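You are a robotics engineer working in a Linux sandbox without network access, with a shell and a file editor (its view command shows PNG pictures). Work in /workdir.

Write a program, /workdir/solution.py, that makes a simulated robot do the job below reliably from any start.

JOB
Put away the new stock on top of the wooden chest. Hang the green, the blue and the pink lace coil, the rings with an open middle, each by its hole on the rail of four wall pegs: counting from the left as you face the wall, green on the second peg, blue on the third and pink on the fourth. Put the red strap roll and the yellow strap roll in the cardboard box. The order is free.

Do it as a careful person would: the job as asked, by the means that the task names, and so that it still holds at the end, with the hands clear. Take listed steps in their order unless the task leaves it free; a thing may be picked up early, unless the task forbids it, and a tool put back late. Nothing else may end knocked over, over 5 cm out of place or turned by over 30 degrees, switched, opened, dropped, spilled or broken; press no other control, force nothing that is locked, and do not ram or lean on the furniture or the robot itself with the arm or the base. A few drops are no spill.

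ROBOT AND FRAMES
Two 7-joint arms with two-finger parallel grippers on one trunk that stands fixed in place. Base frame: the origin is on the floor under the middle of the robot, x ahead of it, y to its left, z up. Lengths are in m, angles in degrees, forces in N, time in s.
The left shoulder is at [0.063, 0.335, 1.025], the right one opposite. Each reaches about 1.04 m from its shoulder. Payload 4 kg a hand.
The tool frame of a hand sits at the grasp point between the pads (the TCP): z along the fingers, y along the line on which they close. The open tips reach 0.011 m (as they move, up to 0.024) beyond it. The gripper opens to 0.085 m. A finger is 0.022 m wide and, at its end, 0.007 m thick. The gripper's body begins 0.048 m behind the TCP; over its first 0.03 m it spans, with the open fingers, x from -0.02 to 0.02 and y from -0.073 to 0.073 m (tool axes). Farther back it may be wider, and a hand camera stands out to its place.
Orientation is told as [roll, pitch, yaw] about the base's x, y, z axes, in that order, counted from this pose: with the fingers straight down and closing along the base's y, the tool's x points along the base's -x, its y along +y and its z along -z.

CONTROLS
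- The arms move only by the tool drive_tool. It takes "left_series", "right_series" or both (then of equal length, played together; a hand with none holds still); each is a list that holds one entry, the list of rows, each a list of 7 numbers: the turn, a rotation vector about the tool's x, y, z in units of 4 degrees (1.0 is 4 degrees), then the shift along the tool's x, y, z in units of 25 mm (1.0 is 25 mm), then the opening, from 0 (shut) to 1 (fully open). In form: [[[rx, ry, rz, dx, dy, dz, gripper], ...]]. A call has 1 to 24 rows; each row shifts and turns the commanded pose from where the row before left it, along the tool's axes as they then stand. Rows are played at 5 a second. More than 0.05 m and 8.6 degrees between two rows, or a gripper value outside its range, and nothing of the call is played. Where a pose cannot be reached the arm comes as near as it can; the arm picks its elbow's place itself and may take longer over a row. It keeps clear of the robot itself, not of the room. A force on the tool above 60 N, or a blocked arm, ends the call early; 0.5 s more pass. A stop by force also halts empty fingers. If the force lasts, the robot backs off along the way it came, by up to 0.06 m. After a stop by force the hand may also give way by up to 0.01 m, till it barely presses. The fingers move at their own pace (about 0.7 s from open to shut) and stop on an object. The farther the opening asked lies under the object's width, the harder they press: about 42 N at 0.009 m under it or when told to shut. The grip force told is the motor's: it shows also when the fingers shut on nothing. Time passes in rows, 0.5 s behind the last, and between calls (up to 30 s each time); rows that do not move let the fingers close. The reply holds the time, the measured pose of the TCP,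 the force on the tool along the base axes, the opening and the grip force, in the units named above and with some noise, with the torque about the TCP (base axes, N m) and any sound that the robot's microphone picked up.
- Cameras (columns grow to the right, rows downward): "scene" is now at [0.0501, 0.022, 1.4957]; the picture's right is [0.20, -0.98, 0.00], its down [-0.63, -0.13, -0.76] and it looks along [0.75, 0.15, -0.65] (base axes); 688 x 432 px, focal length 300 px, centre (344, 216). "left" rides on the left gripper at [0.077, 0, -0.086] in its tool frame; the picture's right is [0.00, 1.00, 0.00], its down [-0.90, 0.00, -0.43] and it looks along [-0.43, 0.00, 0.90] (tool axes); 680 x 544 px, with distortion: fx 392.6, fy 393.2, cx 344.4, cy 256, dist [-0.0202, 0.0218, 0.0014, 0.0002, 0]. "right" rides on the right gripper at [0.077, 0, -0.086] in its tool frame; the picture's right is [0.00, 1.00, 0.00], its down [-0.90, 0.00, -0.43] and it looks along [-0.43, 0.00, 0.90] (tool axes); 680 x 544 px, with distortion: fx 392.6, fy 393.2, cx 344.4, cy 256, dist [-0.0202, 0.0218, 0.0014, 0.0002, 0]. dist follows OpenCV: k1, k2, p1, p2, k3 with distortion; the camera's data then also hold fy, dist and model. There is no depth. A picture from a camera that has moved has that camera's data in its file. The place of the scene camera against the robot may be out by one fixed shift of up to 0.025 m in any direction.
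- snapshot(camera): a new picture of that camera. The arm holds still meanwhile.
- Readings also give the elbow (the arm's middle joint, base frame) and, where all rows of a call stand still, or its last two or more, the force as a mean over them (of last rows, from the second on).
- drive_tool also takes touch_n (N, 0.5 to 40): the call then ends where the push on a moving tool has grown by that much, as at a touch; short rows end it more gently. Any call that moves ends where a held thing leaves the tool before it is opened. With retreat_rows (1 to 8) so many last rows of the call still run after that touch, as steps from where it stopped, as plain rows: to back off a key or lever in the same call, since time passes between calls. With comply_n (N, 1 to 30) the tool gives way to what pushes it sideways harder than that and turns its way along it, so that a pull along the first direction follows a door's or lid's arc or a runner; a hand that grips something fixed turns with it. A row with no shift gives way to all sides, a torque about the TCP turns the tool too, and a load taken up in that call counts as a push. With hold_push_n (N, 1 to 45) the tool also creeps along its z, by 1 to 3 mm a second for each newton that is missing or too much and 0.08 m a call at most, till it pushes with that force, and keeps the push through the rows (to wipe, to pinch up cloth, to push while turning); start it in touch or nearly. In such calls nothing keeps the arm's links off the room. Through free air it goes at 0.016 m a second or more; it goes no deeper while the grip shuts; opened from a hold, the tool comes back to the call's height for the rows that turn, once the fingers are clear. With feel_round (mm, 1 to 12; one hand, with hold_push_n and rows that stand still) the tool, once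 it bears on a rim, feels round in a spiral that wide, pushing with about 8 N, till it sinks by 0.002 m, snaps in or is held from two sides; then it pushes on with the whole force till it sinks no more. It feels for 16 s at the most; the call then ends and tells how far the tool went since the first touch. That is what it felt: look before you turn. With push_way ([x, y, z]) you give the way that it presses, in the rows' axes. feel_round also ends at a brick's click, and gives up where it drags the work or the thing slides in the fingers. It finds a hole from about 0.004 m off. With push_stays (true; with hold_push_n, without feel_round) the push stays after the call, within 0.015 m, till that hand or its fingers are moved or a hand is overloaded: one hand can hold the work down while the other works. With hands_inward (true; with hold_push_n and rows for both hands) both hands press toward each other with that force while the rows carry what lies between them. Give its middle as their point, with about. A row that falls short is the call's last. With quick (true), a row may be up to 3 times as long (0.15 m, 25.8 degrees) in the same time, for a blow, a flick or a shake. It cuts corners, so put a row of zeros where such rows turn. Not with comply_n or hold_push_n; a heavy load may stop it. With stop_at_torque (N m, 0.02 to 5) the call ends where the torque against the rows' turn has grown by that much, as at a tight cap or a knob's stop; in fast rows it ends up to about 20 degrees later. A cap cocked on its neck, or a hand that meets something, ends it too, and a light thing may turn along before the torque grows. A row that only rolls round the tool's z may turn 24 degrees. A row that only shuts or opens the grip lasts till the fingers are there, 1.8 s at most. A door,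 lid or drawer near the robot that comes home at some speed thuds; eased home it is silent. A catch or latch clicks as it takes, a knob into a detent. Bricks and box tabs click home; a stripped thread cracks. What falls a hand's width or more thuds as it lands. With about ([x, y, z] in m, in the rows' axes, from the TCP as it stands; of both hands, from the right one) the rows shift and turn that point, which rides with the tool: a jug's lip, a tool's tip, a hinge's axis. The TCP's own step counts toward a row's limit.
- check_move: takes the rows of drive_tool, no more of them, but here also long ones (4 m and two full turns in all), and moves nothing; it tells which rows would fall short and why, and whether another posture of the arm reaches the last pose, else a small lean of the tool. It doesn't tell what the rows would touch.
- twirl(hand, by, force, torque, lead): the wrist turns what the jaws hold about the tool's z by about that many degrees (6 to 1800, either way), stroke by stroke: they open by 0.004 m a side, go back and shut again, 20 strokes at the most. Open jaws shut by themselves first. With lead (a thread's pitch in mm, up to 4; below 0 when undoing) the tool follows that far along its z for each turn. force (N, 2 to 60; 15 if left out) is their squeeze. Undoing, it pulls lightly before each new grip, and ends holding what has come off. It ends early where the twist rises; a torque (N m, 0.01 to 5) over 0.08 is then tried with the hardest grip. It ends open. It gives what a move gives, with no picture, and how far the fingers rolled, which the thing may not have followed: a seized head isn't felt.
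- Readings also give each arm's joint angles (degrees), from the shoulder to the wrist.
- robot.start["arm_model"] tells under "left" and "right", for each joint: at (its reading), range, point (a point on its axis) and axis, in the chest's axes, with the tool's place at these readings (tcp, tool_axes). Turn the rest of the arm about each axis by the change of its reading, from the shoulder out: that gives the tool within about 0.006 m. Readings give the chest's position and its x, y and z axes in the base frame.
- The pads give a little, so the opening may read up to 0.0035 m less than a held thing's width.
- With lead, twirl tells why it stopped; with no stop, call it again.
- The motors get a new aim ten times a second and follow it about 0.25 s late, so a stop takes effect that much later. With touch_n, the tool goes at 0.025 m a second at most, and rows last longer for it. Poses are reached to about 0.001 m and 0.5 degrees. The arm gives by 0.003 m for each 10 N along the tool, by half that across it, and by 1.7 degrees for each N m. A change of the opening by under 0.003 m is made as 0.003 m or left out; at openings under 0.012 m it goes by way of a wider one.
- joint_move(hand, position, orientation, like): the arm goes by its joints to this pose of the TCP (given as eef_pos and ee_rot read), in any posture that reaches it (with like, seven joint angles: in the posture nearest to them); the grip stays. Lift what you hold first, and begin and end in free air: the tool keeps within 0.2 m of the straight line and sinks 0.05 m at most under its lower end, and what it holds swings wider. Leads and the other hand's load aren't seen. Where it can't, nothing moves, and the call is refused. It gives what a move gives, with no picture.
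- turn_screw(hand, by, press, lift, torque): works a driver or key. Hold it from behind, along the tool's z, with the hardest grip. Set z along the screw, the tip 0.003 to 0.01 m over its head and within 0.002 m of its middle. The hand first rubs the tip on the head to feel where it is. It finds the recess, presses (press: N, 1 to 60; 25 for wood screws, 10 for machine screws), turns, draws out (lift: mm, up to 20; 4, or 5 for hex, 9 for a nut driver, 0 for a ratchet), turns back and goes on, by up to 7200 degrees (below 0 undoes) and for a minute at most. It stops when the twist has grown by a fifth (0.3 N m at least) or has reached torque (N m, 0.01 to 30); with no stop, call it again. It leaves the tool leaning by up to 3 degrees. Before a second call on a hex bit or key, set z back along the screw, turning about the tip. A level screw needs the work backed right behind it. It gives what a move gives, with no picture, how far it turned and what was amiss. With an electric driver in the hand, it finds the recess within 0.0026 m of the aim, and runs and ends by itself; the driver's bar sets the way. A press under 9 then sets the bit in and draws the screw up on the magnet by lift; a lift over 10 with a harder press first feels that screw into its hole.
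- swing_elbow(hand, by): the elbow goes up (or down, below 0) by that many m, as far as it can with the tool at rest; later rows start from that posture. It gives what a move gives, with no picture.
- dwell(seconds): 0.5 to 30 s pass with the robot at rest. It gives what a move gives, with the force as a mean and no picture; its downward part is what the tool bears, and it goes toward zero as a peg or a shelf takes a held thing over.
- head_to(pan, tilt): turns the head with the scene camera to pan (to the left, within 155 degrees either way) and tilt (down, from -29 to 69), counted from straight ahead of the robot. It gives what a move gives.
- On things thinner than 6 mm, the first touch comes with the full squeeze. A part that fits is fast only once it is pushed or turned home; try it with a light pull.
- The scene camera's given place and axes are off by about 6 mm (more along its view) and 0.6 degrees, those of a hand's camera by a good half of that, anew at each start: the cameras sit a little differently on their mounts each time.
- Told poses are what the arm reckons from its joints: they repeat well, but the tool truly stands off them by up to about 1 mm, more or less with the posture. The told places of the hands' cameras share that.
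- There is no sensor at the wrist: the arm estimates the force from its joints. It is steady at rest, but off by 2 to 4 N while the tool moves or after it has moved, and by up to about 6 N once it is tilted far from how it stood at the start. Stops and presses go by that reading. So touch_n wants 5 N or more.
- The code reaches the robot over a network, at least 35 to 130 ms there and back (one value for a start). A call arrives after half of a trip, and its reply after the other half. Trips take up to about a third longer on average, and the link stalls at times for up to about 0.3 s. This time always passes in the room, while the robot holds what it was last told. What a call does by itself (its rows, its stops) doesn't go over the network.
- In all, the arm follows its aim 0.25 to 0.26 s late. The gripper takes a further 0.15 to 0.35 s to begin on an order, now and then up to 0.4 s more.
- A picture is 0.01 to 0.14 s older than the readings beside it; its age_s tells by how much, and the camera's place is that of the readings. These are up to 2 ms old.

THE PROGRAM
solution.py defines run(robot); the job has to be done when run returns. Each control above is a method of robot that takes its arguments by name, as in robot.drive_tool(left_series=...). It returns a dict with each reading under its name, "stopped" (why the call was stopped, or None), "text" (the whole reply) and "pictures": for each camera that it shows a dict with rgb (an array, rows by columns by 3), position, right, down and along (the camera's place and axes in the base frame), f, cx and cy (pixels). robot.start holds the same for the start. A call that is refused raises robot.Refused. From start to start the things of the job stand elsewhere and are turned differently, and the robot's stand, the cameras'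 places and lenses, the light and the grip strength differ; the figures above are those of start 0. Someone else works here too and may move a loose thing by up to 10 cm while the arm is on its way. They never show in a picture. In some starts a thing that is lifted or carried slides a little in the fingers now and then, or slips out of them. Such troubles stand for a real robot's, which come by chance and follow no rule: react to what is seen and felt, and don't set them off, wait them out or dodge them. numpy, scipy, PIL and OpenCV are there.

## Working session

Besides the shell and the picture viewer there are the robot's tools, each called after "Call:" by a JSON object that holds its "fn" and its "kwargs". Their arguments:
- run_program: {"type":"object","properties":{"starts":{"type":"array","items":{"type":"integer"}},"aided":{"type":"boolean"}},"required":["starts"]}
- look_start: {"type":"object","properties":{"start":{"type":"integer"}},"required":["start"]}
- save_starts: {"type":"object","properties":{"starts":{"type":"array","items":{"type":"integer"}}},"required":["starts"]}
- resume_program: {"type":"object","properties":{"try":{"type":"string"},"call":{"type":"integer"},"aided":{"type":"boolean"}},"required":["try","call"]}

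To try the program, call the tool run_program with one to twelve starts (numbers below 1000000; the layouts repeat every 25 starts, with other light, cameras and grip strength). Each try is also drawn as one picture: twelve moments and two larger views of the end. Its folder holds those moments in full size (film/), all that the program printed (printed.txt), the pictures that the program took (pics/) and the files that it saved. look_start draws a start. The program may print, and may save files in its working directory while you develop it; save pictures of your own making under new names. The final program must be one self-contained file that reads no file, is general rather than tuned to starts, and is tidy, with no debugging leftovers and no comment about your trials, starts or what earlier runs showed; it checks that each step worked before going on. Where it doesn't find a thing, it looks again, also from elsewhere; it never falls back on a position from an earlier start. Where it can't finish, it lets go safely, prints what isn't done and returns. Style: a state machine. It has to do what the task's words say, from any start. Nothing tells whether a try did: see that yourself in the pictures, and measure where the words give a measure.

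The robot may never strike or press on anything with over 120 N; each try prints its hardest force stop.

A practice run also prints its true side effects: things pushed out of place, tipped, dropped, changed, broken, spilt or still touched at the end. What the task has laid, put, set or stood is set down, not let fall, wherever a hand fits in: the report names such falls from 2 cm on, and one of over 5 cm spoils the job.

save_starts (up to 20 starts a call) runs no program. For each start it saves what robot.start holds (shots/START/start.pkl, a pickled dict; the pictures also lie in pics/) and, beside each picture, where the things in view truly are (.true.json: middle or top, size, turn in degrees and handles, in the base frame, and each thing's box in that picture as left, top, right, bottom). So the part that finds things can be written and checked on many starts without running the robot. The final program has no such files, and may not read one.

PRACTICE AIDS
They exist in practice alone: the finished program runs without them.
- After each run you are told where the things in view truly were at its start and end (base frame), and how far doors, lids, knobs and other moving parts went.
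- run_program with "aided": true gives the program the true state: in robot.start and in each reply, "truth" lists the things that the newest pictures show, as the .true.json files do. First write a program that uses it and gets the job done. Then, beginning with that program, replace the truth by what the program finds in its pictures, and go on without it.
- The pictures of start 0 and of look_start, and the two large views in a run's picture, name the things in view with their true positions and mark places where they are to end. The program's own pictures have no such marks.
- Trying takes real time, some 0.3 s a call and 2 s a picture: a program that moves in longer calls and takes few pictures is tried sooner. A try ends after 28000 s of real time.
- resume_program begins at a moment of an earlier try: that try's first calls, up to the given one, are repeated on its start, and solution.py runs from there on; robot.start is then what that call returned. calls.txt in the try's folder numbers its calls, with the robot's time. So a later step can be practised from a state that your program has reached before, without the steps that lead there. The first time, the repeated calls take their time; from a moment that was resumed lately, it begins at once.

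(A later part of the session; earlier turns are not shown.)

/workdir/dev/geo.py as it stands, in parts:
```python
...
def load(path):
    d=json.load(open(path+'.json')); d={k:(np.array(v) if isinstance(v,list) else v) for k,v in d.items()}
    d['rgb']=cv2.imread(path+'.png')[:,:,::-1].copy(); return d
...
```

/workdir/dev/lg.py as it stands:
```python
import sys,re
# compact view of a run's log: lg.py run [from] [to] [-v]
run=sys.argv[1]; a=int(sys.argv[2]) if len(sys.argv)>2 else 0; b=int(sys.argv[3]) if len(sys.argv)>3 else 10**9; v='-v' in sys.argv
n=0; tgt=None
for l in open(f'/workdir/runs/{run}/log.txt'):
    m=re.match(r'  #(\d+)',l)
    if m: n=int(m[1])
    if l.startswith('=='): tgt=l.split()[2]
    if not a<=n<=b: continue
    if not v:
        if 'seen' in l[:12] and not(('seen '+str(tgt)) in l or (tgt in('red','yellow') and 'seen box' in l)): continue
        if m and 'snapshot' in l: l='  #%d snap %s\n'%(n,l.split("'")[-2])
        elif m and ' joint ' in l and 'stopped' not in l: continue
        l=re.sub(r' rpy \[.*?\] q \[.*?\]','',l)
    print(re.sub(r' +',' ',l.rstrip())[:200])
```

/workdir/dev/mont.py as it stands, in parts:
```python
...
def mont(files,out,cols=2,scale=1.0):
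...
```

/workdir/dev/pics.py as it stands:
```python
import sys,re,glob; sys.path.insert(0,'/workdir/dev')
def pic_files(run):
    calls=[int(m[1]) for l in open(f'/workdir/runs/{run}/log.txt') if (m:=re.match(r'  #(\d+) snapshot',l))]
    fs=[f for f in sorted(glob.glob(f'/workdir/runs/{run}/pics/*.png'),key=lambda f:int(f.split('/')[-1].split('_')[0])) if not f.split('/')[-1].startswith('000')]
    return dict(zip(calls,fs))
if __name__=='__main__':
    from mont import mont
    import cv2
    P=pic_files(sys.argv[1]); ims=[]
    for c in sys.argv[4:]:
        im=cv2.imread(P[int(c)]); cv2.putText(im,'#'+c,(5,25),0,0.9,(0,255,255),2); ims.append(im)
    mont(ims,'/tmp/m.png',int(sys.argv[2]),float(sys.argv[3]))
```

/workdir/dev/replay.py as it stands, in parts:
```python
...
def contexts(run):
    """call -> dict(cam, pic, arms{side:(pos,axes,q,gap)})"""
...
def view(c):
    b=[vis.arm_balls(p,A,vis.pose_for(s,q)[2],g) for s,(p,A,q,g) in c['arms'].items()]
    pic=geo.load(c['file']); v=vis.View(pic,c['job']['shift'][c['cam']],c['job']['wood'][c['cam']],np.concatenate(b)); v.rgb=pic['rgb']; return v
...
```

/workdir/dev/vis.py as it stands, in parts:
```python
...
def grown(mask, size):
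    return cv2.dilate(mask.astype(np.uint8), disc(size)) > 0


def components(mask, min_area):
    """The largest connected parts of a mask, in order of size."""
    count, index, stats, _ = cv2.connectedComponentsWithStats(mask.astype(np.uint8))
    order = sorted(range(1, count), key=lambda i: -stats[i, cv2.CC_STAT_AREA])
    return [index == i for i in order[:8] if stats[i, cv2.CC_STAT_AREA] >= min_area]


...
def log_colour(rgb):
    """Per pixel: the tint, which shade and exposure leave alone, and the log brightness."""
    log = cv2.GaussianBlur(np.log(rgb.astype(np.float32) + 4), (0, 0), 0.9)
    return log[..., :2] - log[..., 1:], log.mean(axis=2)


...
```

```bash
cd /workdir; cat dev/p3_job.py; cat dev/build.sh dev/dbg.py
```

```text
# ------------------------------------------------------------------- the job


class State(Enum):
    FIND_CHEST = auto()
    FIND_PEGS = auto()
    FEEL_TOP = auto()
    SURVEY = auto()
    CHOOSE = auto()
    SEARCH = auto()
    AIM = auto()
    GRASP = auto()
    HANG = auto()
    BOX = auto()
    RELAY = auto()
    RECOVER = auto()
    FINISH = auto()


class Job:
    """The state machine: each state is the method of its name, and returns the next state."""

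    def __init__(self, robot):
        self.link = Link(robot)
        self.arms = [Arm(self.link, side) for side in SIDES]
        self.arm = self.arms[0]  # the one at work
        self.shift = {}  # by camera: the error in its told place
        self.wood = {}  # by camera: the wood's tint
        self.room = self.planner = None
        self.stage = State.FIND_CHEST  # where to go on after a setback
        self.tries = Counter()  # by thing and by stage
        self.seen = set()  # the things that have been seen since the last one was handled
        self.lookouts = []  # the places from which to look for the others
        self.target = self.plan = None  # the thing in work, and its grasp

    def run(self):
        state, setbacks = self.stage, 0
        while state:
            try:
                state = getattr(self, state.name.lower())()
            except Setback as setback:
                print(f"{state.name}: {setback}")
                setbacks += 1
                state = State.RECOVER if setbacks < MAX_SETBACKS else State.FINISH

    def attempt(self, options):
        """Count a try at the present stage, and take the next of these options for it."""
        self.tries[self.stage] += 1
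        return options[(self.tries[self.stage] - 1) % len(options)]

    # ---- moving and looking

    def travel(self, arm, position, axes):
        if arm is not self.arm:
            self.park(self.arm)
            self.arm = arm
        if arm.is_at(position, axes, within=0.03, degrees=12):
            arm.slide(position, axes)
        elif self.planner:
            for posture in self.planner.route(arm, position, axes):
                arm.swing(posture)
        else:
            arm.swing(joints_for(arm.side, position, axes))

    def park(self, arm):
        if not arm.is_at(*arm.park_pose, within=0.02):
            try:
                self.travel(arm, *arm.park_pose)
            except Setback:
                if np.linalg.norm(arm.pose[0] - arm.park_pose[0]) > 0.1:
                    raise
        if arm.is_twisted or not arm.is_at(*arm.park_pose, within=0.02):
            arm.untwist()

    def view(self, camera):
        picture = self.link.picture(camera)
        if camera not in self.wood:
            self.wood[camera] = wood_tint(picture["rgb"])
            self.shift[camera] = finger_shift(picture) if camera in SIDES else np.zeros(3)
        arms = np.concatenate([arm.balls() for arm in self.arms])
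        return View(picture, self.shift[camera], self.wood[camera], arms)

    def view_from(self, arm, lens, heading, tilt):
        axes = hand_axes(heading, tilt)
        self.travel(arm, lens - axes @ CAMERA_IN_TOOL, axes)
        return self.view(arm.side)

    def between_fingers(self, thing, view, shifts, turns, frame):
        """How a thing that is expected at about this pose really lies, in the tool frame."""
        blobs = view.blobs(thing.name)
        poses = [pose for blob in blobs if (pose := thing.fitted(blob, shifts, turns, frame))]
        if not poses:
            raise Setback(f"the {thing.name} one is not between the fingers as it should be")
        return min(poses, key=lambda pose: pose.misfit).in_tool(*self.arm.pose)

    def check_hold(self, view):
        """Measure the held thing anew; returns whether it sits as it did before."""
        arm, before = self.arm, self.arm.held
        play = (0.008, 0.002, 0.002), (3, 8, 20), arm.pose[1]
        arm.held = self.between_fingers(before.in_base(*arm.pose), view, *play)
        return np.linalg.norm(arm.held.centre - before.centre) < 0.004

    # ---- measuring the room

    def find_chest(self):
        """Find the top's height from the things on it, with both hands' cameras, then the wall."""
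        ahead, aside, height, tilt = self.attempt(OVERVIEWS)
        views = [
            self.view_from(arm, np.array([ahead, aside * arm.sign, height]), -15 * arm.sign, tilt)
            for arm in self.arms
        ]
        top = top_height(views)
        self.park(self.arm)
        self.link.call("head_to", pan=0, tilt=35)
        head = self.view("scene")
        room = Room(head.rail_middle(top), top)
        for view in views:
            room.observe(view)
        lens = head.true_origin(room.things.values())
        self.shift["scene"] += (lens - head.origin) @ head.axes
        head.origin = lens
        room.rail = head.rail_middle(top)
        self.room, self.planner = room, Planner(room, self.arms)
        self.stage = State.FIND_PEGS
        return self.stage

    def find_pegs(self):
        """Triangulate the pegs' tips from views down on the rail."""
        room, (back, up) = self.room, self.attempt(PEG_VIEWS)
        sights = []
        for arm, aside in itertools.product(self.arms, (0.17, 0.05)):
            lens = room.rail + [-back, aside * arm.sign, up]
            view = self.view_from(arm, lens, -12 * arm.sign, 68)
            sights += [(view.origin, ray) for ray in view.peg_rays(room.origin)]
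        tip_plane = room.point([-PEG_REACH, 0, 0]), room.axes[:, 0]
        sights.sort(key=lambda sight: -on_plane(*sight, *tip_plane)[1])
        across = [on_plane(*sight, *tip_plane)[1] for sight in sights]
        groups = np.split(np.array(sights), np.flatnonzero(np.diff(across) < -0.04) + 1)
        tips = [crossing(group[:, 0], group[:, 1], 0.004) for group in groups if len(group) > 2]
        tips = np.array([tip for tip in tips if tip is not None])
        if len(tips) != PEG_COUNT or np.ptp(np.diff(tips, axis=0), axis=0).max() > 0.012:
            raise Setback("the pegs are not clearly seen")
        room.set_pegs(tips)
        self.stage = State.FEEL_TOP
        return self.stage

    def feel_top(self):
        """Touch a free spot of the top with shut fingers, for its exact height."""
        room, arm = self.room, self.attempt(self.arms[::-1])
        spots, costs = self.planner.free_spots()
        axes = np.array([hand_axes(room.heading, 0)] * len(spots))
        positions = spots + tip_reach(0) * UP
        costs += self.planner.costs(arm, positions, axes, DESCENT, MAX_GAP, None)
        plan = cheapest(costs, positions, axes)
        self.travel(arm, *plan.hover)
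        room.observe(self.view(arm.side))
        if not self.planner.costs(arm, plan.position[None], axes[:1], DESCENT, 0, None) < np.inf:
            raise Setback("the spot is no longer free")
        arm.grip(0)
        touched = self.lower(plan.position, 0.012, 0.015)
        height = arm.pose[0][2] - tip_reach(0)
        arm.slide(*plan.hover)
        arm.grip(MAX_GAP)
        if not touched or abs(height - room.top) > 0.009:
            raise Setback("the top was not felt where it was seen")
        room.set_top(height)
        self.stage = State.SURVEY
        return self.stage

    # ---- finding the next thing

    def survey(self):
        """With the arms out of the way, see from the head what lies where."""
        for arm in self.arms:
            self.park(arm)
        self.seen = self.room.observe(self.view("scene"))
        self.lookouts = list(itertools.product(SEARCH_VIEWS, self.arms))
        return State.CHOOSE

    def choose(self):
        """Pick a thing that is seen and not put away, or else look for those that are not seen."""
        open_work = [name for name in STOCK if self.tries[name] < MAX_TRIES]
        for name in sorted(open_work, key=lambda name: self.tries[name] // 3):
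            needed = {name} if name in PEG_OF else {name, "box"}
            if needed <= self.seen and not self.room.is_done(name):
                self.tries[name] += 1
                self.target = name
                return State.AIM
        if self.lookouts and not {"box", *open_work} <= self.seen:
            return State.SEARCH
        return State.FINISH

    def search(self):
        """Look from a hand for what the head doesn't see."""
        room, ((back, aside, height, tilt), arm) = self.room, self.lookouts.pop(0)
        lens = room.point([-back, aside * arm.sign, height])
        self.seen |= room.observe(self.view_from(arm, lens, room.heading - 12 * arm.sign, tilt))
        return State.CHOOSE

    # ---- taking a thing

    def aim(self):
        """Hover over the target until a second picture bears out the grasp planned from one."""
        name, room = self.target, self.room
        for look in range(8):
            planned = room.things[name]
            self.plan = plan = self.planner.grasp(planned)
            if not plan:
                print(f"No way to grasp the {name} one as it seems to lie")
                planned.doubt = np.inf
                self.seen.discard(name)
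                return State.CHOOSE
            self.travel(plan.arm, *plan.hover)
            if name not in room.observe(self.view(plan.arm.side)):
                raise Setback(f"the {name} one is not under the hand")
            if look and room.things[name].offset(planned) < 0.0025:
                return State.GRASP
        raise Setback(f"the {name} one doesn't lie still")

    def grasp(self):
        """Go down round the target, close on it and lift it."""
        arm, plan, name = self.arm, self.plan, self.target
        if plan.opening != arm.opening:
            arm.grip(plan.opening)
        if arm.slide(plan.position, plan.axes, step=0.005, touch=GUARD):
            raise Setback("the fingers met something on the way down")
        expected = self.room.things[name]
        sway = 0 if self.room.is_flat(expected) else 8
        play = (0.008, 0.008, 0.002), (sway, sway, 20), np.eye(3)
        thing = self.between_fingers(expected, self.view(arm.side), *play)
        if np.linalg.norm(thing.in_base(*arm.pose).centre - expected.centre) > 0.007:
            raise Setback(f"the {name} one has moved")
        arm.grip(0)
        if abs(arm.gap - plan.width) > 0.008:
            raise Setback(f"the fingers closed to {arm.gap:.3f} m on the {name} one")
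        if plan.opening == MAX_GAP:
            thing.centre[1] = 0  # the pads have centred it
        arm.held = thing
        del self.room.things[name]
        arm.slide(*plan.hover)
        if not plan.direct:
            return State.RELAY
        return State.HANG if name in PEG_OF else State.BOX

    # ---- putting it away

    def hang(self):
        """Thread the held coil on its peg, lower it till the peg bears it, and let go."""
        arm = self.arm
        back = -STAND_OFF * self.room.peg_axes[:, 2]
        for _ in range(4):
            plan = self.planner.hanging(arm, arm.held)
            if not plan.is_possible:
                return State.RELAY
            if arm.is_at(plan.position + back, plan.axes, within=0.003, degrees=10):
                break
            self.travel(arm, plan.position + back, plan.axes)
            self.check_hold(self.view(arm.side))
        else:
            raise Setback("the coil doesn't sit still in the hand")
        if arm.slide(arm.pose[0] - back, step=0.005, touch=GENTLE):
            raise Setback("the coil met the peg's tip")
        if not self.check_hold(self.view(arm.side)):
            raise Setback("the coil shifted at the peg")
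        if not arm.slide(arm.pose[0] - (HOLE_RADIUS + 0.007) * UP, step=0.001, touch=GENTLE):
            raise Setback("the peg does not bear the coil")
        self.release()
        arm.slide(arm.pose[0] + back)
        return State.SURVEY

    def box(self):
        """Carry the held roll over the box, wherever that stands by then, and set it down."""
        arm, room = self.arm, self.room
        for _ in range(5):
            planned = dict(room.things)
            plan = self.planner.boxing(arm, arm.held)
            if not plan.is_possible:
                return State.RELAY
            self.travel(arm, *plan.hover)
            view = self.view(arm.side)
            steady = self.check_hold(view)
            seen = room.observe(view, but=self.target)
            if "box" not in seen and "box" not in room.observe(self.view("scene"), but=self.target):
                raise Setback("the box is not under the hand")
            shifts = [room.things[n].offset(planned[n]) for n in {"box", *ROLLS} & planned.keys()]
            if steady and max(shifts) < 0.005:
                self.set_down(plan)
                return State.SURVEY
        raise Setback("the box doesn't stand still")

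    def relay(self):
        """Set the held thing down on a free spot, to be taken anew."""
        arm = self.arm
        for _ in range(3):
            plan = self.planner.relay(arm, arm.held, self.plan.opening)
            if not plan.is_possible:
                raise Setback("there is no free spot")
            if arm.is_at(*plan.hover):
                break
            self.travel(arm, *plan.hover)
            self.room.observe(self.view(arm.side), but=self.target)
        self.set_down(plan)
        return State.SURVEY

    def lower(self, position, above, below):
        """Go down till something is touched, slowly from just above a position to just below it."""
        if self.arm.slide(position + above * UP, step=0.005, touch=GUARD):
            return True
        return self.arm.slide(position - below * UP, step=0.001, touch=GENTLE)

    def set_down(self, plan):
        if not self.lower(plan.position, 0.008, 0.015):
            raise Setback("nothing bears the thing")
        if self.arm.pose[0][2] > plan.position[2] + 0.016:
            raise Setback("something is in the way")
        self.release()
        self.arm.slide(*plan.hover)

    def release(self):
        arm = self.arm
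        held, arm.held = arm.held, None
        arm.grip(self.plan.opening)
        self.room.things[held.name] = replace(held.in_base(*arm.pose), doubt=0.004)
        if arm.gap < self.plan.opening - 0.004:
            raise Setback("the fingers did not open")

    # ---- when a step fails

    def back_off(self):
        """Move the hand clear: up from the top, or back from the pegs."""
        arm, room = self.arm, self.room
        position, axes = arm.pose
        ahead, _, height = room.local(position)
        if height < HOVER:
            arm.slide(position + (HOVER + 0.02 - height) * UP)
        elif axes[2, 2] > -0.5 and ahead > -PEG_REACH - 0.05:
            arm.slide(position - (ahead + PEG_REACH + 0.06) * room.peg_axes[:, 2])

    def recover(self):
        """Get to a safe state, with empty and open hands, and take up the work again."""
        arm = self.arm
        if self.room and self.target in self.room.things:
            self.room.things[self.target].doubt = np.inf
        if arm.held:
            arm.grip(0)
            if arm.gap < self.plan.width / 2:
                arm.held = None
        if not arm.held:
            arm.grip(max(arm.opening, min(arm.gap + 0.012, MAX_GAP)))
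        if self.room:
            self.back_off()
        if arm.is_twisted:
            self.park(arm)
        if arm.held:
            return State.RELAY
        arm.grip(MAX_GAP)
        return self.stage if self.tries[self.stage] < MAX_TRIES else State.FINISH

    def finish(self):
        """Set down what is still held, take the hands clear and tell what is not done."""
        arm, room = self.arm, self.room
        with suppress(Setback):
            if arm.held:
                self.back_off()
                self.relay()
        with suppress(Setback):
            if arm.held and self.lower(arm.pose[0] - room.local(arm.pose[0])[2] * UP, 0.05, 0):
                self.release()
                self.back_off()
        with suppress(Setback):
            self.park(arm)
        for name in STOCK:
            if not (room and room.is_done(name) and (name in self.seen or name in ROLLS)):
                print(f"Not done: the {name} {'lace coil' if name in PEG_OF else 'strap roll'}")


def run(robot):
    Job(robot).run()
#!/bin/bash
cd /workdir; cat dev/p0_head.py dev/p1_vision.py dev/p2_room.py dev/p3_job.py > dev/vis.py
if [ "$1" = final ]; then cp dev/vis.py solution.py; else cat dev/vis.py dev/dbg.py > solution.py; fi
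python3 -m py_compile solution.py && wc -l solution.py


# ===== development only =====
import pickle as _pk, time as _time, traceback as _tb
_LOG = open("log.txt", "w")
def _log(*a):
    print(*a, file=_LOG, flush=True)
np.set_printoptions(precision=4, suppress=True, linewidth=220)
def _fmt(t):
    return "%s %s yaw %.0f lean %.0f mf %.1f dbt %.1f" % (t.name, t.centre, bearing(t.axes[:, 0]) % 180, t.lean, t.misfit * 1e3, t.doubt * 1e3)
_N = [0]; _JOB = [None]; _TRUTH = [None]
_call = Link.call
def _lcall(self, control, **a):
    try:
        return _call(self, control, **a)
    finally:
        _N[0] += 1; r = self.reading
        h = a.get("hand") or ("left" if "left_series" in a else "right" if "right_series" in a else None)
        if h: _log("  #%d %.1f %s %s p %s rpy %s q %s F %s gap %s %s" % (_N[0], r["clock"], control[:5], h[0], r[h + "_eef_pos"], r[h + "_ee_rot"], [int(x) for x in r[h + "_joint angles"]], r[h + "_contact_force"], r[h + "_finger_gap"], r["stopped"] or ""))
        else: _log("  #%d %s %s" % (_N[0], control, a))
        if control == "snapshot": _TRUTH[0] = r.get("truth")
Link.call = _lcall
def _near(t):
    c = [x for x in (_TRUTH[0] or []) if "centre" in x and "drawer" not in x["name"]]
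    if not c: return ""
    x = min(c, key=lambda x: np.linalg.norm(t.centre - x["centre"]))
    return " | true %s yaw %.0f tilt %s err %s" % (x["centre"], x["yaw"] % 180, x.get("tilt"), np.round((t.centre - x["centre"]) * 1e3, 1))
_obs = Room.observe
def _lobs(self, view, *a, **k):
    before = dict(self.things); seen = _obs(self, view, *a, **k)
    for n in SHAPES:
        if n in seen: t = self.things[n]; _log("      seen", _fmt(t), "*" if before.get(n) is not t else "(kept)", _near(t))
    return seen
Room.observe = _lobs
_lih = Job.between_fingers
def _llih(self, *a):
    t = _lih(self, *a); w = t.in_base(*self.arm.pose)
    _log("      in hand", t.centre,  "level tilt %.0f" % level_tilt(t), "yaw %.0f" % (bearing(t.axes[:, 0]) % 180), _near(w)); return t
Job.between_fingers = _llih
for _n in ("grasp", "boxing", "hanging", "relay"):
    def _w(f, n):
        def g(self, *a):
            self.depth = getattr(self, "depth", 0) + 1; t0 = _time.time()
            try: p = f(self, *a)
            finally: self.depth -= 1
            if not self.depth:
                if p is None or p.position is None: _log("      plan", n, None)
                else: _log("      plan %s cost %.1f %s %s heading %.0f tilt %.0f open %.3f direct %s (%.1fs)" % (n, p.cost, p.arm.side if p.arm else "", p.position, bearing(p.axes[:, 1]) + 90, np.degrees(np.arctan2(p.axes[2, 0], -p.axes[2, 2])), p.opening, p.direct, _time.time() - t0))
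            return p
        return g
    setattr(Planner, _n, _w(getattr(Planner, _n), _n))
for _s in State:
    def _w(f, s):
        def g(self):
            _log("==", s.name, self.target, "call", _N[0])
            if s is State.SURVEY or s is State.AIM:
                _pk.dump(dict(origin=self.room.origin, rail=self.room.rail, axes=self.room.axes, pegs=self.room.pegs, things={k: vars(v) for k, v in self.room.things.items()}, shift=self.shift, wood=self.wood, reading={k: v for k, v in self.link.reading.items() if k != "pictures"}), open("job_%03d.pkl" % _N[0], "wb"))
            try: return f(self)
            except Setback as e:
                _log("!! SETBACK", s.name, e); raise
            except Exception:
                _log(_tb.format_exc()); raise
            finally:
                if s in (State.FIND_PEGS, State.FEEL_TOP) and self.room: _log("   room", self.room.origin, self.room.heading, np.array(self.room.pegs).ravel(), self.shift)
        return g
    setattr(Job, _s.name.lower(), _w(getattr(Job, _s.name.lower()), _s))
```

```bash
cd /workdir; cat runs/016_start1/printed.txt | head -40; python3 dev/lg.py 016_start1 | cut -c1-210 | grep -n -B14 -A10 SETBACK | head -220
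```

```text
GRASP: stopped in row 4 (left hand): the held thing left the tool; the commanded pose is now the measured one
HANG: stopped in row 1 (right hand): the held thing left the tool; the commanded pose is now the measured one
HANG: the coil shifted at the peg
RECOVER: stopped in row 1 (right hand): the held thing left the tool; the commanded pose is now the measured one
103- plan grasp cost 2.0 left [0.4951 0.2063 0.8815] heading -25 tilt 0 open 0.085 direct True (0.4s)
104- #65 137.6 drive l p [0.4945, 0.2052, 0.9606] F [-0.6, -0.9, 1.6] gap 0.0851
105- #66 snap left
106- seen green [0.4923 0.2039 0.8725] yaw 168 lean 15 mf 0.2 dbt 3.9 * | true [0.493, 0.204, 0.871] yaw 1 tilt 0 err [-0.7 -0.1 1.5]
107- plan grasp cost 1.3 left [0.4923 0.2039 0.8815] heading -10 tilt 0 open 0.085 direct True (0.2s)
108- #67 140.3 drive l p [0.4924, 0.204, 0.9616] F [0.5, 0.2, 0.1] gap 0.0851
109- #68 snap left
110- seen green [0.4921 0.2045 0.872 ] yaw 166 lean 18 mf 0.2 dbt 3.8 * | true [0.493, 0.204, 0.871] yaw 1 tilt 0 err [-0.9 0.5 1. ]
111-== GRASP green call 68
112- #69 145.5 drive l p [0.4921, 0.2045, 0.8813] F [-1.3, -1.4, 0.9] gap 0.0851
113- #70 snap left
114- in hand [-0.0002 -0.0013 0.0102] level tilt -7 yaw 13 | true [0.493, 0.204, 0.871] yaw 1 tilt 0 err [-0.9 1.8 0.1]
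115- #71 147.9 drive l p [0.4925, 0.2045, 0.8819] F [-1.5, -1.4, 0.9] gap 0.0677
116- #72 149.4 drive l p [0.4926, 0.2039, 0.9612] F [-1.0, 0.1, 0.3] gap 0.0462 stopped in row 4 (left hand): the held thing left the tool; the commanded pose is now the measured one
117:!! SETBACK GRASP stopped in row 4 (left hand): the held thing left the tool; the commanded pose is now the measured one
118-== RECOVER green call 72
119- #73 150.6 drive l p [0.493, 0.2041, 0.9611] F [-0.7, 0.3, 1.1] gap 0.0
120- #74 152.2 drive l p [0.493, 0.2041, 0.9611] F [-0.8, 0.3, 1.0] gap 0.0118
121- #75 154.2 drive l p [0.493, 0.2041, 0.9611] F [-0.8, 0.4, 0.9] gap 0.0851
122-== SURVEY green call 75
123- #76 157.1 drive l p [0.3299, 0.3298, 1.0989] F [-0.4, -1.7, 1.0] gap 0.0851
124- #77 snap scene
125- seen green [0.4906 0.1889 0.8756] yaw 172 lean 0 mf 0.9 dbt 13.3 * | true [0.494, 0.194, 0.871] yaw 0 tilt 0 err [-3.4 -5.1 4.6]
126-== CHOOSE green call 77
127-== AIM green call 77
--
205- seen pink [ 0.5407 -0.1494 0.8745] yaw 61 lean 0 mf 0.5 dbt 3.3 * | true [0.541, -0.149, 0.871] yaw 62 tilt 0 err [-0.3 -0.4 3.5]
206- plan grasp cost 0.9 right [ 0.5407 -0.1494 0.8788] heading 60 tilt 0 open 0.085 direct True (0.2s)
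207- #120 247.4 drive r p [0.541, -0.1496, 0.9595] F [-0.1, -0.1, 2.4] gap 0.0847
208- #121 snap right
209- seen pink [ 0.5409 -0.149 0.8745] yaw 59 lean 0 mf 0.4 dbt 3.3 * | true [0.541, -0.149, 0.871] yaw 62 tilt 0 err [-0.1 -0. 3.5]
210-== GRASP pink call 121
211- #122 252.3 drive r p [0.5404, -0.149, 0.879] F [0.8, 0.8, 2.0] gap 0.0847
212- #123 snap right
213- in hand [-0.0013 0.0013 0.0079] level tilt 0 yaw 176 | true [0.541, -0.149, 0.871] yaw 62 tilt 0 err [-0.1 -1.8 0.1]
214- #124 254.4 drive r p [0.5417, -0.1488, 0.8828] F [1.2, 0.8, 6.6] gap 0.074
215- #125 255.8 drive r p [0.5392, -0.1496, 0.9557] F [-0.1, 0.5, 0.6] gap 0.0722
216-== HANG pink call 125
217- plan hanging cost 0.1 [ 0.8223 -0.231 1.1557] heading 0 tilt 82 open 0.085 direct True (0.0s)
218- #126 256.4 drive r p [0.5427, -0.1508, 0.959] F [-1.1, -0.5, 1.7] gap 0.034 stopped in row 1 (right hand): the held thing left the tool; the commanded pose is now the measured one
219:!! SETBACK HANG stopped in row 1 (right hand): the held thing left the tool; the commanded pose is now the measured one
220-== RECOVER pink call 126
221- #127 257.6 drive r p [0.5427, -0.1508, 0.959] F [-0.6, 1.4, 0.0] gap 0.0
222- #128 259.1 drive r p [0.5428, -0.1508, 0.959] F [-0.6, 1.4, 0.0] gap 0.0118
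223- #129 261.3 drive r p [0.5428, -0.1508, 0.959] F [-0.7, 1.4, -0.1] gap 0.0851
224-== SURVEY pink call 129
225- #130 264.4 drive r p [0.3302, -0.3308, 1.1004] F [0.9, 0.1, 0.4] gap 0.0851
226- #131 snap scene
227- seen pink [ 0.5381 -0.1889 0.8756] yaw 18 lean 0 mf 0.6 dbt 13.1 * | true [0.542, -0.193, 0.871] yaw 7 tilt 0 err [-3.9 4.1 4.6]
228-== CHOOSE pink call 131
229-== AIM pink call 131
--
239- #136 274.5 drive r p [0.5425, -0.1935, 0.8793] F [0.6, 1.6, 1.9] gap 0.0851
240- #137 snap right
241- in hand [-0.0006 0.0014 0.0083] level tilt -0 yaw 1 | true [0.542, -0.193, 0.871] yaw 7 tilt 0 err [ 0.1 -2. 0.1]
242- #138 276.7 drive r p [0.5423, -0.1933, 0.8804] F [0.0, 0.6, 3.8] gap 0.0755
243- #139 278.1 drive r p [0.5421, -0.1943, 0.9579] F [0.3, 1.5, 0.4] gap 0.0747
244-== HANG pink call 139
245- plan hanging cost 0.1 [ 0.8219 -0.231 1.1551] heading 0 tilt 82 open 0.085 direct True (0.0s)
246- #140 282.1 drive r p [0.7375, -0.2304, 1.1677] F [2.4, -1.9, 0.3] gap 0.0747
247- #141 snap right
248- in hand [-0.0014 0.0006 0.0089] level tilt -1 yaw 10 | true [0.747, -0.229, 1.166] yaw 152 tilt 83 err [-0.9 -1.9 -0.9]
249- plan hanging cost 0.2 [ 0.8215 -0.2304 1.1562] heading 0 tilt 81 open 0.085 direct True (0.0s)
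250- #142 286.8 drive r p [0.8211, -0.2294, 1.1559] F [2.1, -1.0, 0.7] gap 0.0736
251- #143 snap right
252- in hand [-0.0093 0.0042 0.0111] level tilt -9 yaw 9 | true [0.834, -0.232, 1.143] yaw 80 tilt 87 err [-3.1 -1.6 2.2]
253:!! SETBACK HANG the coil shifted at the peg
254-== RECOVER pink call 143
255- #144 287.7 drive r p [0.821, -0.2297, 1.1559] F [2.6, -1.7, 0.4] gap 0.0166 stopped in row 1 (right hand): the held thing left the tool; the commanded pose is now the measured one
256:!! SETBACK RECOVER stopped in row 1 (right hand): the held thing left the tool; the commanded pose is now the measured one
257-== RECOVER pink call 144
258- #145 288.9 drive r p [0.8213, -0.2319, 1.1556] F [2.8, -4.6, 0.4] gap 0.0118
259- #146 290.6 drive r p [0.8212, -0.2298, 1.1558] F [1.2, -3.2, 0.1] gap 0.0237
260- #147 292.2 drive r p [0.7343, -0.2303, 1.1683] F [2.2, -2.1, -0.3] gap 0.0237
261- #148 294.2 drive r p [0.7345, -0.2303, 1.1685] F [2.3, -2.1, -0.3] gap 0.0851
262-== SURVEY pink call 148
263- #149 298.7 drive r p [0.3305, -0.3287, 1.0986] F [0.6, -0.6, 2.0] gap 0.0851
264- #150 snap scene
265- seen pink [ 0.8374 -0.2231 1.1456] yaw 38 lean 85 mf 0.7 dbt 19.2 * | true [0.855, -0.23, 1.141] yaw 22 tilt 84 err [-17.6 6.9 4.6]
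266-== CHOOSE pink call 150
```

```bash
cd /workdir; cat dev/lg.py; cat runs/016_start33/printed.txt | head; python3 dev/lg.py 016_start33 | cut -c1-210 | grep -n -B24 -A24 SETBACK | head -120
```

```text
import sys,re
# compact view of a run's log: lg.py run [from] [to] [-v]
run=sys.argv[1]; a=int(sys.argv[2]) if len(sys.argv)>2 else 0; b=int(sys.argv[3]) if len(sys.argv)>3 else 10**9; v='-v' in sys.argv
n=0; tgt=None
for l in open(f'/workdir/runs/{run}/log.txt'):
    m=re.match(r'  #(\d+)',l)
    if m: n=int(m[1])
    if l.startswith('=='): tgt=l.split()[2]
    if not a<=n<=b: continue
    if not v:
        if 'seen' in l[:12] and not(('seen '+str(tgt)) in l or (tgt in('red','yellow') and 'seen box' in l)): continue
        if m and 'snapshot' in l: l='  #%d snap %s\n'%(n,l.split("'")[-2])
        elif m and ' joint ' in l and 'stopped' not in l: continue
        l=re.sub(r' rpy \[.*?\] q \[.*?\]','',l)
    print(re.sub(r' +',' ',l.rstrip())[:200])
HANG: the coil shifted at the peg
134- plan grasp cost 3.0 right [ 0.5287 -0.047 0.8753] heading -60 tilt 0 open 0.085 direct True (0.4s)
135- #81 176.7 drive r p [0.5287, -0.0461, 0.9559] F [-0.4, 2.0, 0.9] gap 0.0851
136- #82 snap right
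137- seen blue [ 0.5282 -0.0464 0.8715] yaw 115 lean 0 mf 0.2 dbt 2.8 * | true [0.529, -0.048, 0.871] yaw 118 tilt 0 err [-0.8 1.6 0.5]
138- plan grasp cost 1.8 right [ 0.5282 -0.0464 0.8753] heading -60 tilt 0 open 0.085 direct True (0.2s)
139- #83 178.6 drive r p [0.5277, -0.0475, 0.9548] F [-1.4, 1.5, -0.1] gap 0.0851
140- #84 snap right
141- seen blue [ 0.5282 -0.0462 0.8715] yaw 115 lean 0 mf 0.2 dbt 2.7 * | true [0.529, -0.048, 0.871] yaw 118 tilt 0 err [-0.8 1.8 0.5]
142-== GRASP blue call 84
143- #85 183.2 drive r p [0.5289, -0.0466, 0.8742] F [-0.1, 0.6, 0.4] gap 0.0851
144- #86 snap right
145- in hand [-0.0004 0.0002 0.0043] level tilt 0 yaw 8 | true [0.529, -0.048, 0.871] yaw 118 tilt 0 err [-0.5 1.6 -1.1]
146- #87 185.3 drive r p [0.5295, -0.0462, 0.8758] F [0.4, 0.4, 4.1] gap 0.0742
147- #88 186.6 drive r p [0.5285, -0.0468, 0.9544] F [-0.4, 0.6, -0.7] gap 0.0742
148-== HANG blue call 88
149- plan hanging cost 1.0 [ 0.8225 -0.1172 1.1575] heading 0 tilt 82 open 0.085 direct True (0.0s)
150- #89 191.2 drive r p [0.7386, -0.1174, 1.1695] F [-0.6, 1.3, -0.3] gap 0.0749
151- #90 193.9 swing r p [0.7385, -0.1171, 1.169] F [-1.3, 0.8, 0.1] gap 0.0749
152- #91 snap right
153- in hand [ 0.0005 -0.0015 0.0034] level tilt 0 yaw 14 | true [0.741, -0.119, 1.169] yaw 160 tilt 82 err [0.9 3.4 0. ]
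154- plan hanging cost 1.3 [ 0.8232 -0.1187 1.1565] heading 0 tilt 82 open 0.085 direct True (0.0s)
155- #92 199.4 drive r p [0.8219, -0.1168, 1.1577] F [-1.6, -0.3, 1.6] gap 0.0694
156- #93 snap right
157- in hand [-0.0144 -0.0004 0.0025] level tilt 3 yaw 37 | true [0.818, -0.12, 1.148] yaw 136 tilt 92 err [ 4.3 3.7 -4.9]
158:!! SETBACK HANG the coil shifted at the peg
159-== RECOVER blue call 93
160- #94 201.1 drive r p [0.822, -0.1165, 1.1578] F [-1.4, -0.5, 2.7] gap 0.0694
161- #95 203.4 drive r p [0.7322, -0.1169, 1.1694] F [-2.0, 1.6, 0.3] gap 0.0694
162-== RELAY blue call 95
163- plan relay cost 0.6 [ 0.5905 -0.0027 0.8783] heading 30 tilt 3 open 0.085 direct True (0.6s)
164- #96 207.6 drive r p [0.5917, -0.0029, 0.9595] F [0.8, 1.8, -0.5] gap 0.0694
165- #97 snap right
166- plan relay cost 0.3 [ 0.5905 -0.0027 0.8783] heading 30 tilt 3 open 0.085 direct True (0.7s)
167- #98 212.7 drive r p [0.5904, -0.0011, 0.8852] F [0.4, 1.5, 1.0] gap 0.0694
168- #99 214.8 drive r p [0.5906, -0.0017, 0.8831] F [0.6, 1.6, 2.0] gap 0.0694 stopped in row 8 (right hand): the force on the tool changed by as much as was asked; the commanded pose now lies on the row
169- #100 216.4 drive r p [0.5906, -0.0017, 0.8831] F [0.9, 1.8, 1.1] gap 0.0848
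170- #101 217.8 drive r p [0.5905, -0.0029, 0.9576] F [0.5, 2.0, -1.0] gap 0.0848
171-== SURVEY blue call 101
172- #102 220.9 drive r p [0.3291, -0.3303, 1.1006] F [-0.3, 0.8, 0.6] gap 0.0848
173- #103 222.7 swing r p [0.329, -0.3295, 1.1] F [0.0, 0.4, -0.6] gap 0.0848
174- #104 snap scene
175- seen blue [ 0.578 -0.0084 0.8799] yaw 172 lean 6 mf 0.0 dbt 4.0 (kept) | true [0.582, -0.008, 0.871] yaw 45 tilt 0 err [-4. -0.4 8.9]
176-== CHOOSE blue call 104
177-== AIM blue call 104
178- plan grasp cost 3.9 right [ 0.578 -0.0084 0.8809] heading -5 tilt 0 open 0.085 direct True (0.4s)
179- #105 227.8 drive r p [0.5781, -0.0084, 0.9608] F [1.0, 0.0, 0.6] gap 0.0848
180- #106 snap right
181- seen blue [ 0.581 -0.0068 0.8714] yaw 43 lean 0 mf 0.3 dbt 3.0 * | true [0.582, -0.008, 0.871] yaw 45 tilt 0 err [-1. 1.2 0.4]
182- plan grasp cost 1.7 right [ 0.581 -0.0068 0.8753] heading 40 tilt 0 open 0.085 direct True (0.2s)
```

```bash
cd /workdir/dev; cat replay.py t_rp.py mk_blobs.py t_plan.py; ls ../runs/016_start31 | head -30; ls ../runs/016_start31/pics | head
```

```text
import sys,re,glob,pickle,json,ast; sys.path.insert(0,'/workdir/dev')
import numpy as np, cv2, geo
from pics import pic_files
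import vis
def contexts(run):
    """call -> dict(cam, pic, arms{side:(pos,axes,q,gap)})"""
    P=pic_files(run); arms={}; out={}
    job=pickle.load(open(sorted(glob.glob(f'/workdir/runs/{run}/job_*.pkl'))[-1],'rb'))
    for l in open(f'/workdir/runs/{run}/log.txt'):
        m=re.match(r'  #(\d+) [\d.]+ \w+ ([lr]) p (\[.*?\]) rpy (\[.*?\]) q (\[.*?\]) F \[.*?\] gap ([\d.]+)',l)
        if m:
            A=vis.Rotation.from_euler('xyz',eval(m[4]),degrees=True).as_matrix()@np.diag([-1.,1,-1])
            arms[{'l':'left','r':'right'}[m[2]]]=(np.array(eval(m[3])),A,np.array(eval(m[5]),float),float(m[6]))
        m=re.match(r"  #(\d+) snapshot \{'camera': '(\w+)'",l)
        if m and int(m[1]) in P: out[int(m[1])]=dict(cam=m[2],file=P[int(m[1])][:-4],arms=dict(arms),job=job)
    return out
def view(c):
    b=[vis.arm_balls(p,A,vis.pose_for(s,q)[2],g) for s,(p,A,q,g) in c['arms'].items()]
    pic=geo.load(c['file']); v=vis.View(pic,c['job']['shift'][c['cam']],c['job']['wood'][c['cam']],np.concatenate(b)); v.rgb=pic['rgb']; return v
def project(v,P): return v.pixels((np.asarray(P)-v.origin)@v.axes)
from replay import *; from vis import *; from mont import mont
ims=[]
for a in sys.argv[1:]:
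    run,n=a.split(':'); c=contexts(run)[int(n)]; v=view(c)
    t,b=log_colour(v.rgb); t=t-c['job']['wood'][c['cam']]
    im=v.rgb[:,:,::-1].copy()
    for name,col in (('red',(0,255,255)),('pink',(255,255,0))):
        cv2.drawContours(im,cv2.findContours(v.cores[name].astype(np.uint8),cv2.RETR_LIST,1)[0],-1,col,1)
    ims.append(im)
    sc=np.zeros((544,680,3),np.uint8); f=lambda t:(int(200+t[0]*500),int(100-t[1]*700))
    for p in t.reshape(-1,2)[::7]: cv2.circle(sc,f(p),0,(200,200,200))
    for name,(p,q) in TINTS.items(): cv2.line(sc,f(p),f(q),(0,0,255),2); cv2.putText(sc,name,f(q),0,0.5,(0,255,255),1)
    ims.append(sc)
mont(ims,'/tmp/m.png',4,0.7)
from t_vis import *; import replay
CAL=pickle.load(open('cal.pkl','rb')); OUT=[]
for i,run in D.items():
    T=truth_of(run)
    for o in run:
        if o['tag']=='peg': continue
        v=view(o,CAL[i])
        now={}
        for name in SHAPES:
            if name not in T: continue
            c=np.array(T[name]['centre'])
            bl=[b for b in v.blobs(name) if np.linalg.norm(np.cross(c-b.origin,b.ray))<(0.04 if name!='box' else 0.13)]
            if bl: OUT.append(dict(i=i,tag=o['tag'].split()[0],name=name,blob=bl[0],c=c,yaw=T[name]['yaw'],right=v.axes[:,0]))
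C=replay.contexts('010_start4')
for n,name,c,yaw in ((87,'green',[0.501,0.153,0.871],171),(106,'green',[0.579,0.041,0.871],162),(129,'blue',[0.511,-0.103,0.871],96),(145,'blue',[0.522,-0.103,0.871],96),(170,'pink',[0.494,-0.211,0.871],162),(186,'pink',[0.594,-0.086,0.871],138)):
    v=replay.view(C[n]); OUT.append(dict(i=4,tag='close',name=name,blob=v.blobs(name)[0],c=np.array(c),yaw=yaw,right=v.axes[:,0]))
for n in (34,39,42,43,46,47,50,51,59,70,74,75,81):
    v=replay.view(C[n]); c=np.array([0.733,0.269,0.885])
    bl=[b for b in v.blobs('box') if np.linalg.norm(np.cross(c-b.origin,b.ray))<0.13]
    if bl: OUT.append(dict(i=n,tag='job'+C[n]['cam'][0],name='box',blob=bl[0],c=c,yaw=178,right=v.axes[:,0]))
pickle.dump(OUT,open('blobs.pkl','wb'))
import sys,pickle,time,json,glob; sys.path.insert(0,'/workdir/dev')
from vis import *
np.set_printoptions(precision=3,suppress=True,linewidth=200)
class FL:
    def __init__(s): s.reading={}
    def set(s,h,q,gap=0.085):
        p,A,e=pose_for(h,q); s.reading.update({h+'_eef_pos':p,h+'_ee_rot':Rotation.from_matrix(A@np.diag([-1.,1,-1])).as_euler('xyz',degrees=True),h+'_elbow':e,h+'_joint angles':q,h+'_finger_gap':gap})
def world(T):
    pg=np.array(T['second']['top']); wall=pg[0]+0.065
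    room=Room(np.array([wall,pg[1]-0.08,1.155]),0.86); room.set_pegs(np.array([[wall-0.107,pg[1]+0.16-0.16*k,1.16] for k in range(4)]))
    for n in SHAPES:
        if n in T: room.things[n]=Thing(n,np.array(T[n]['centre']),turn('z',T[n]['yaw']))
    L=FL(); arms=[Arm(L,h) for h in SIDES]
    for a in arms: L.set(a.side,joints_for(a.side,*a.park_pose))
    return room,L,arms,Planner(room,arms)
def desc(p): return 'c%.1f h%.0f t%.0f'%(p.cost,(bearing(p.axes[:,1])+270)%360-180,np.degrees(np.arctan2(p.axes[2,0],-p.axes[2,2])))
def go(P,L,a,pos,ax,gap=0.085):
    try: r=P.route(a,pos,ax)
    except Setback as e: r=[joints_for(a.side,pos,ax)]; L.set(a.side,r[-1],gap); return '[NOROUTE]'
    L.set(a.side,r[-1],gap); return '' if len(r)==1 else '[via%d]'%(len(r)-1)
def simulate(T,tag):
    room,L,arms,P=world(T); out=[]; t0=time.time()
    for n in STOCK:
        s=n[:3]+':'
        for k in range(3):
            p=P.grasp(room.things[n])
            if not p: s+=' NOGRASP'; break
            a=p.arm; s+=' %s%s%s %s'%(go(P,L,a,*p.hover),a.side[0].upper(),'w' if p.width<0.05 else '',desc(p))
            a.held=room.things.pop(n).in_tool(p.position,p.axes)
            g=P.goal(a,a.held) if p.direct else P.relay(a,a.held,p.opening)
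            if g.position is None or not np.isfinite(g.cost): s+=' NOPLACE'; a.held=None; break
            hang=p.direct and n in PEG_OF
            s+=' >'+go(P,L,a,*((g.position-STAND_OFF*room.peg_axes[:,2],g.axes) if hang else g.hover))+('' if p.direct else 'RELAY ')+desc(g)
            room.things[n]=a.held.in_base(g.position,g.axes); a.held=None
            if n in ROLLS and p.direct: s+=' @%s'%np.round(room.things['box'].local(room.things[n].centre)*1e3).astype(int)
            s+=go(P,L,a,*a.park_pose)
            if p.direct: break
        out.append(s)
    print(tag,'%.0fs'%(time.time()-t0),' | '.join(out))
if __name__=='__main__':
    import os
    if not os.path.exists('dev/truths.pkl'):
        from data import *
        pickle.dump({i:truth_of(r) for i,r in all_runs().items()},open('dev/truths.pkl','wb'))
    for i,T in pickle.load(open('dev/truths.pkl','rb')).items(): simulate(T,i)
calls.txt
film
film.png
job_026.pkl
job_028.pkl
job_037.pkl
job_039.pkl
job_051.pkl
job_053.pkl
job_057.pkl
job_075.pkl
job_077.pkl
job_095.pkl
job_098.pkl
job_114.pkl
job_117.pkl
job_132.pkl
job_134.pkl
job_136.pkl
job_140.pkl
job_142.pkl
job_144.pkl
job_150.pkl
job_152.pkl
job_154.pkl
job_160.pkl
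job_162.pkl
job_179.pkl
job_181.pkl
job_197.pkl
000_left.json
000_left.png
000_right.json
000_right.png
000_scene.json
000_scene.png
004_left.json
004_left.png
009_right.json
009_right.png
```

```bash
cd /workdir/dev; cat mont.py; cat > t_fam.py <<'E'
from replay import *; from vis import *; from mont import mont
import os
rows=[]
for run in sys.argv[1:]:
    for n,c in contexts(run).items():
        if c['cam'] not in c['job']['wood'] or not c['arms']: continue
        v=view(c); t=log_colour(v.rgb)[0]-c['job']['wood'][c['cam']]
        r,p=v.cores['red'],v.cores['pink']
        for m in components(grown(r|p,5),150):
            cnt=max(cv2.findContours(m.astype(np.uint8),cv2.RETR_EXTERNAL,1)[0],key=cv2.contourArea)
            sol=cv2.contourArea(cnt)/max(cv2.contourArea(cv2.convexHull(cnt)),1)
            core=m&(r|p); x,y,w,h=cv2.boundingRect(cnt); s=max(w,h)//2+8; cx,cy=x+w//2,y+h//2
            pad=cv2.copyMakeBorder(v.rgb,400,400,400,400,0); crop=cv2.resize(pad[cy+400-s:cy+400+s,cx+400-s:cx+400+s],(110,110))
            rows.append(dict(run=run,n=n,cam=c['cam'],share=(r&m).sum()/core.sum(),sol=sol,med=np.median(t[core],axis=0),area=core.sum(),crop=crop))
pickle.dump(rows,open('/tmp/fam.pkl','wb'))
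print(len(rows),np.histogram([r['share'] for r in rows],bins=10,range=(0,1))[0])
E
time python3 t_fam.py 016_start1 016_start27 016_start28 016_start31 016_start32 016_start33 013_start0 013_start5 012_start4
```

```text
import sys,cv2,numpy as np,os
def mont(files,out,cols=2,scale=1.0):
    ims=[]
    for f in files:
        im=cv2.imread(f) if isinstance(f,str) else f
        if scale!=1: im=cv2.resize(im,None,fx=scale,fy=scale,interpolation=cv2.INTER_AREA)
        if isinstance(f,str): cv2.putText(im,os.path.basename(f)[:-4],(5,15),0,0.5,(0,255,255),1)
        ims.append(im)
    H=max(i.shape[0] for i in ims); W=max(i.shape[1] for i in ims)
    ims=[cv2.copyMakeBorder(i,0,H-i.shape[0],0,W-i.shape[1],0) for i in ims]
    while len(ims)%cols: ims.append(np.zeros_like(ims[0]))
    cv2.imwrite(out,np.vstack([np.hstack(ims[i:i+cols]) for i in range(0,len(ims),cols)]))
if __name__=='__main__':
    mont(sys.argv[4:],sys.argv[1],int(sys.argv[2]),float(sys.argv[3]))Traceback (most recent call last):
  File "/workdir/dev/t_fam.py", line 5, in <module>
    for n,c in contexts(run).items():
               ~~~~~~~~^^^^^
  File "/workdir/dev/replay.py", line 8, in contexts
    job=pickle.load(open(sorted(glob.glob(f'/workdir/runs/{run}/job_*.pkl'))[-1],'rb'))
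                         ~~~~~~~~~~~~~~~~~~~~~~~~~~~~~~~~~~~~~~~~~~~~~~~~~~~^^^^
IndexError: list index out of range

real	2m33.511s
user	2m32.281s
sys	0m1.777s
```

```bash
cd /workdir/dev; time python3 t_fam.py 016_start1 016_start27 016_start28 016_start31 016_start32 016_start33 013_start0 013_start5
cat > t_fam2.py <<'E'
import pickle,cv2,numpy as np
from mont import mont
R=pickle.load(open('/tmp/fam.pkl','rb'))
S=sorted([r for r in R if 0.06<r['share']<0.9],key=lambda r:r['share']); print(len(S))
ims=[]
for r in S[:104]:
    im=r['crop'][:,:,::-1].copy(); cv2.putText(im,'%.2f %.2f'%(r['share'],r['sol']),(2,10),0,0.38,(0,255,255),1); cv2.putText(im,r['run'][9:]+':%d'%r['n'],(2,105),0,0.38,(0,255,255),1); ims.append(im)
mont(ims,'/tmp/m.png',13)
E
python3 t_fam2.py
```

```text
558 [234  16   4   1   0   3   7  33  10 250]
84
real	2m47.420s
user	2m41.466s
sys	0m2.050s
```

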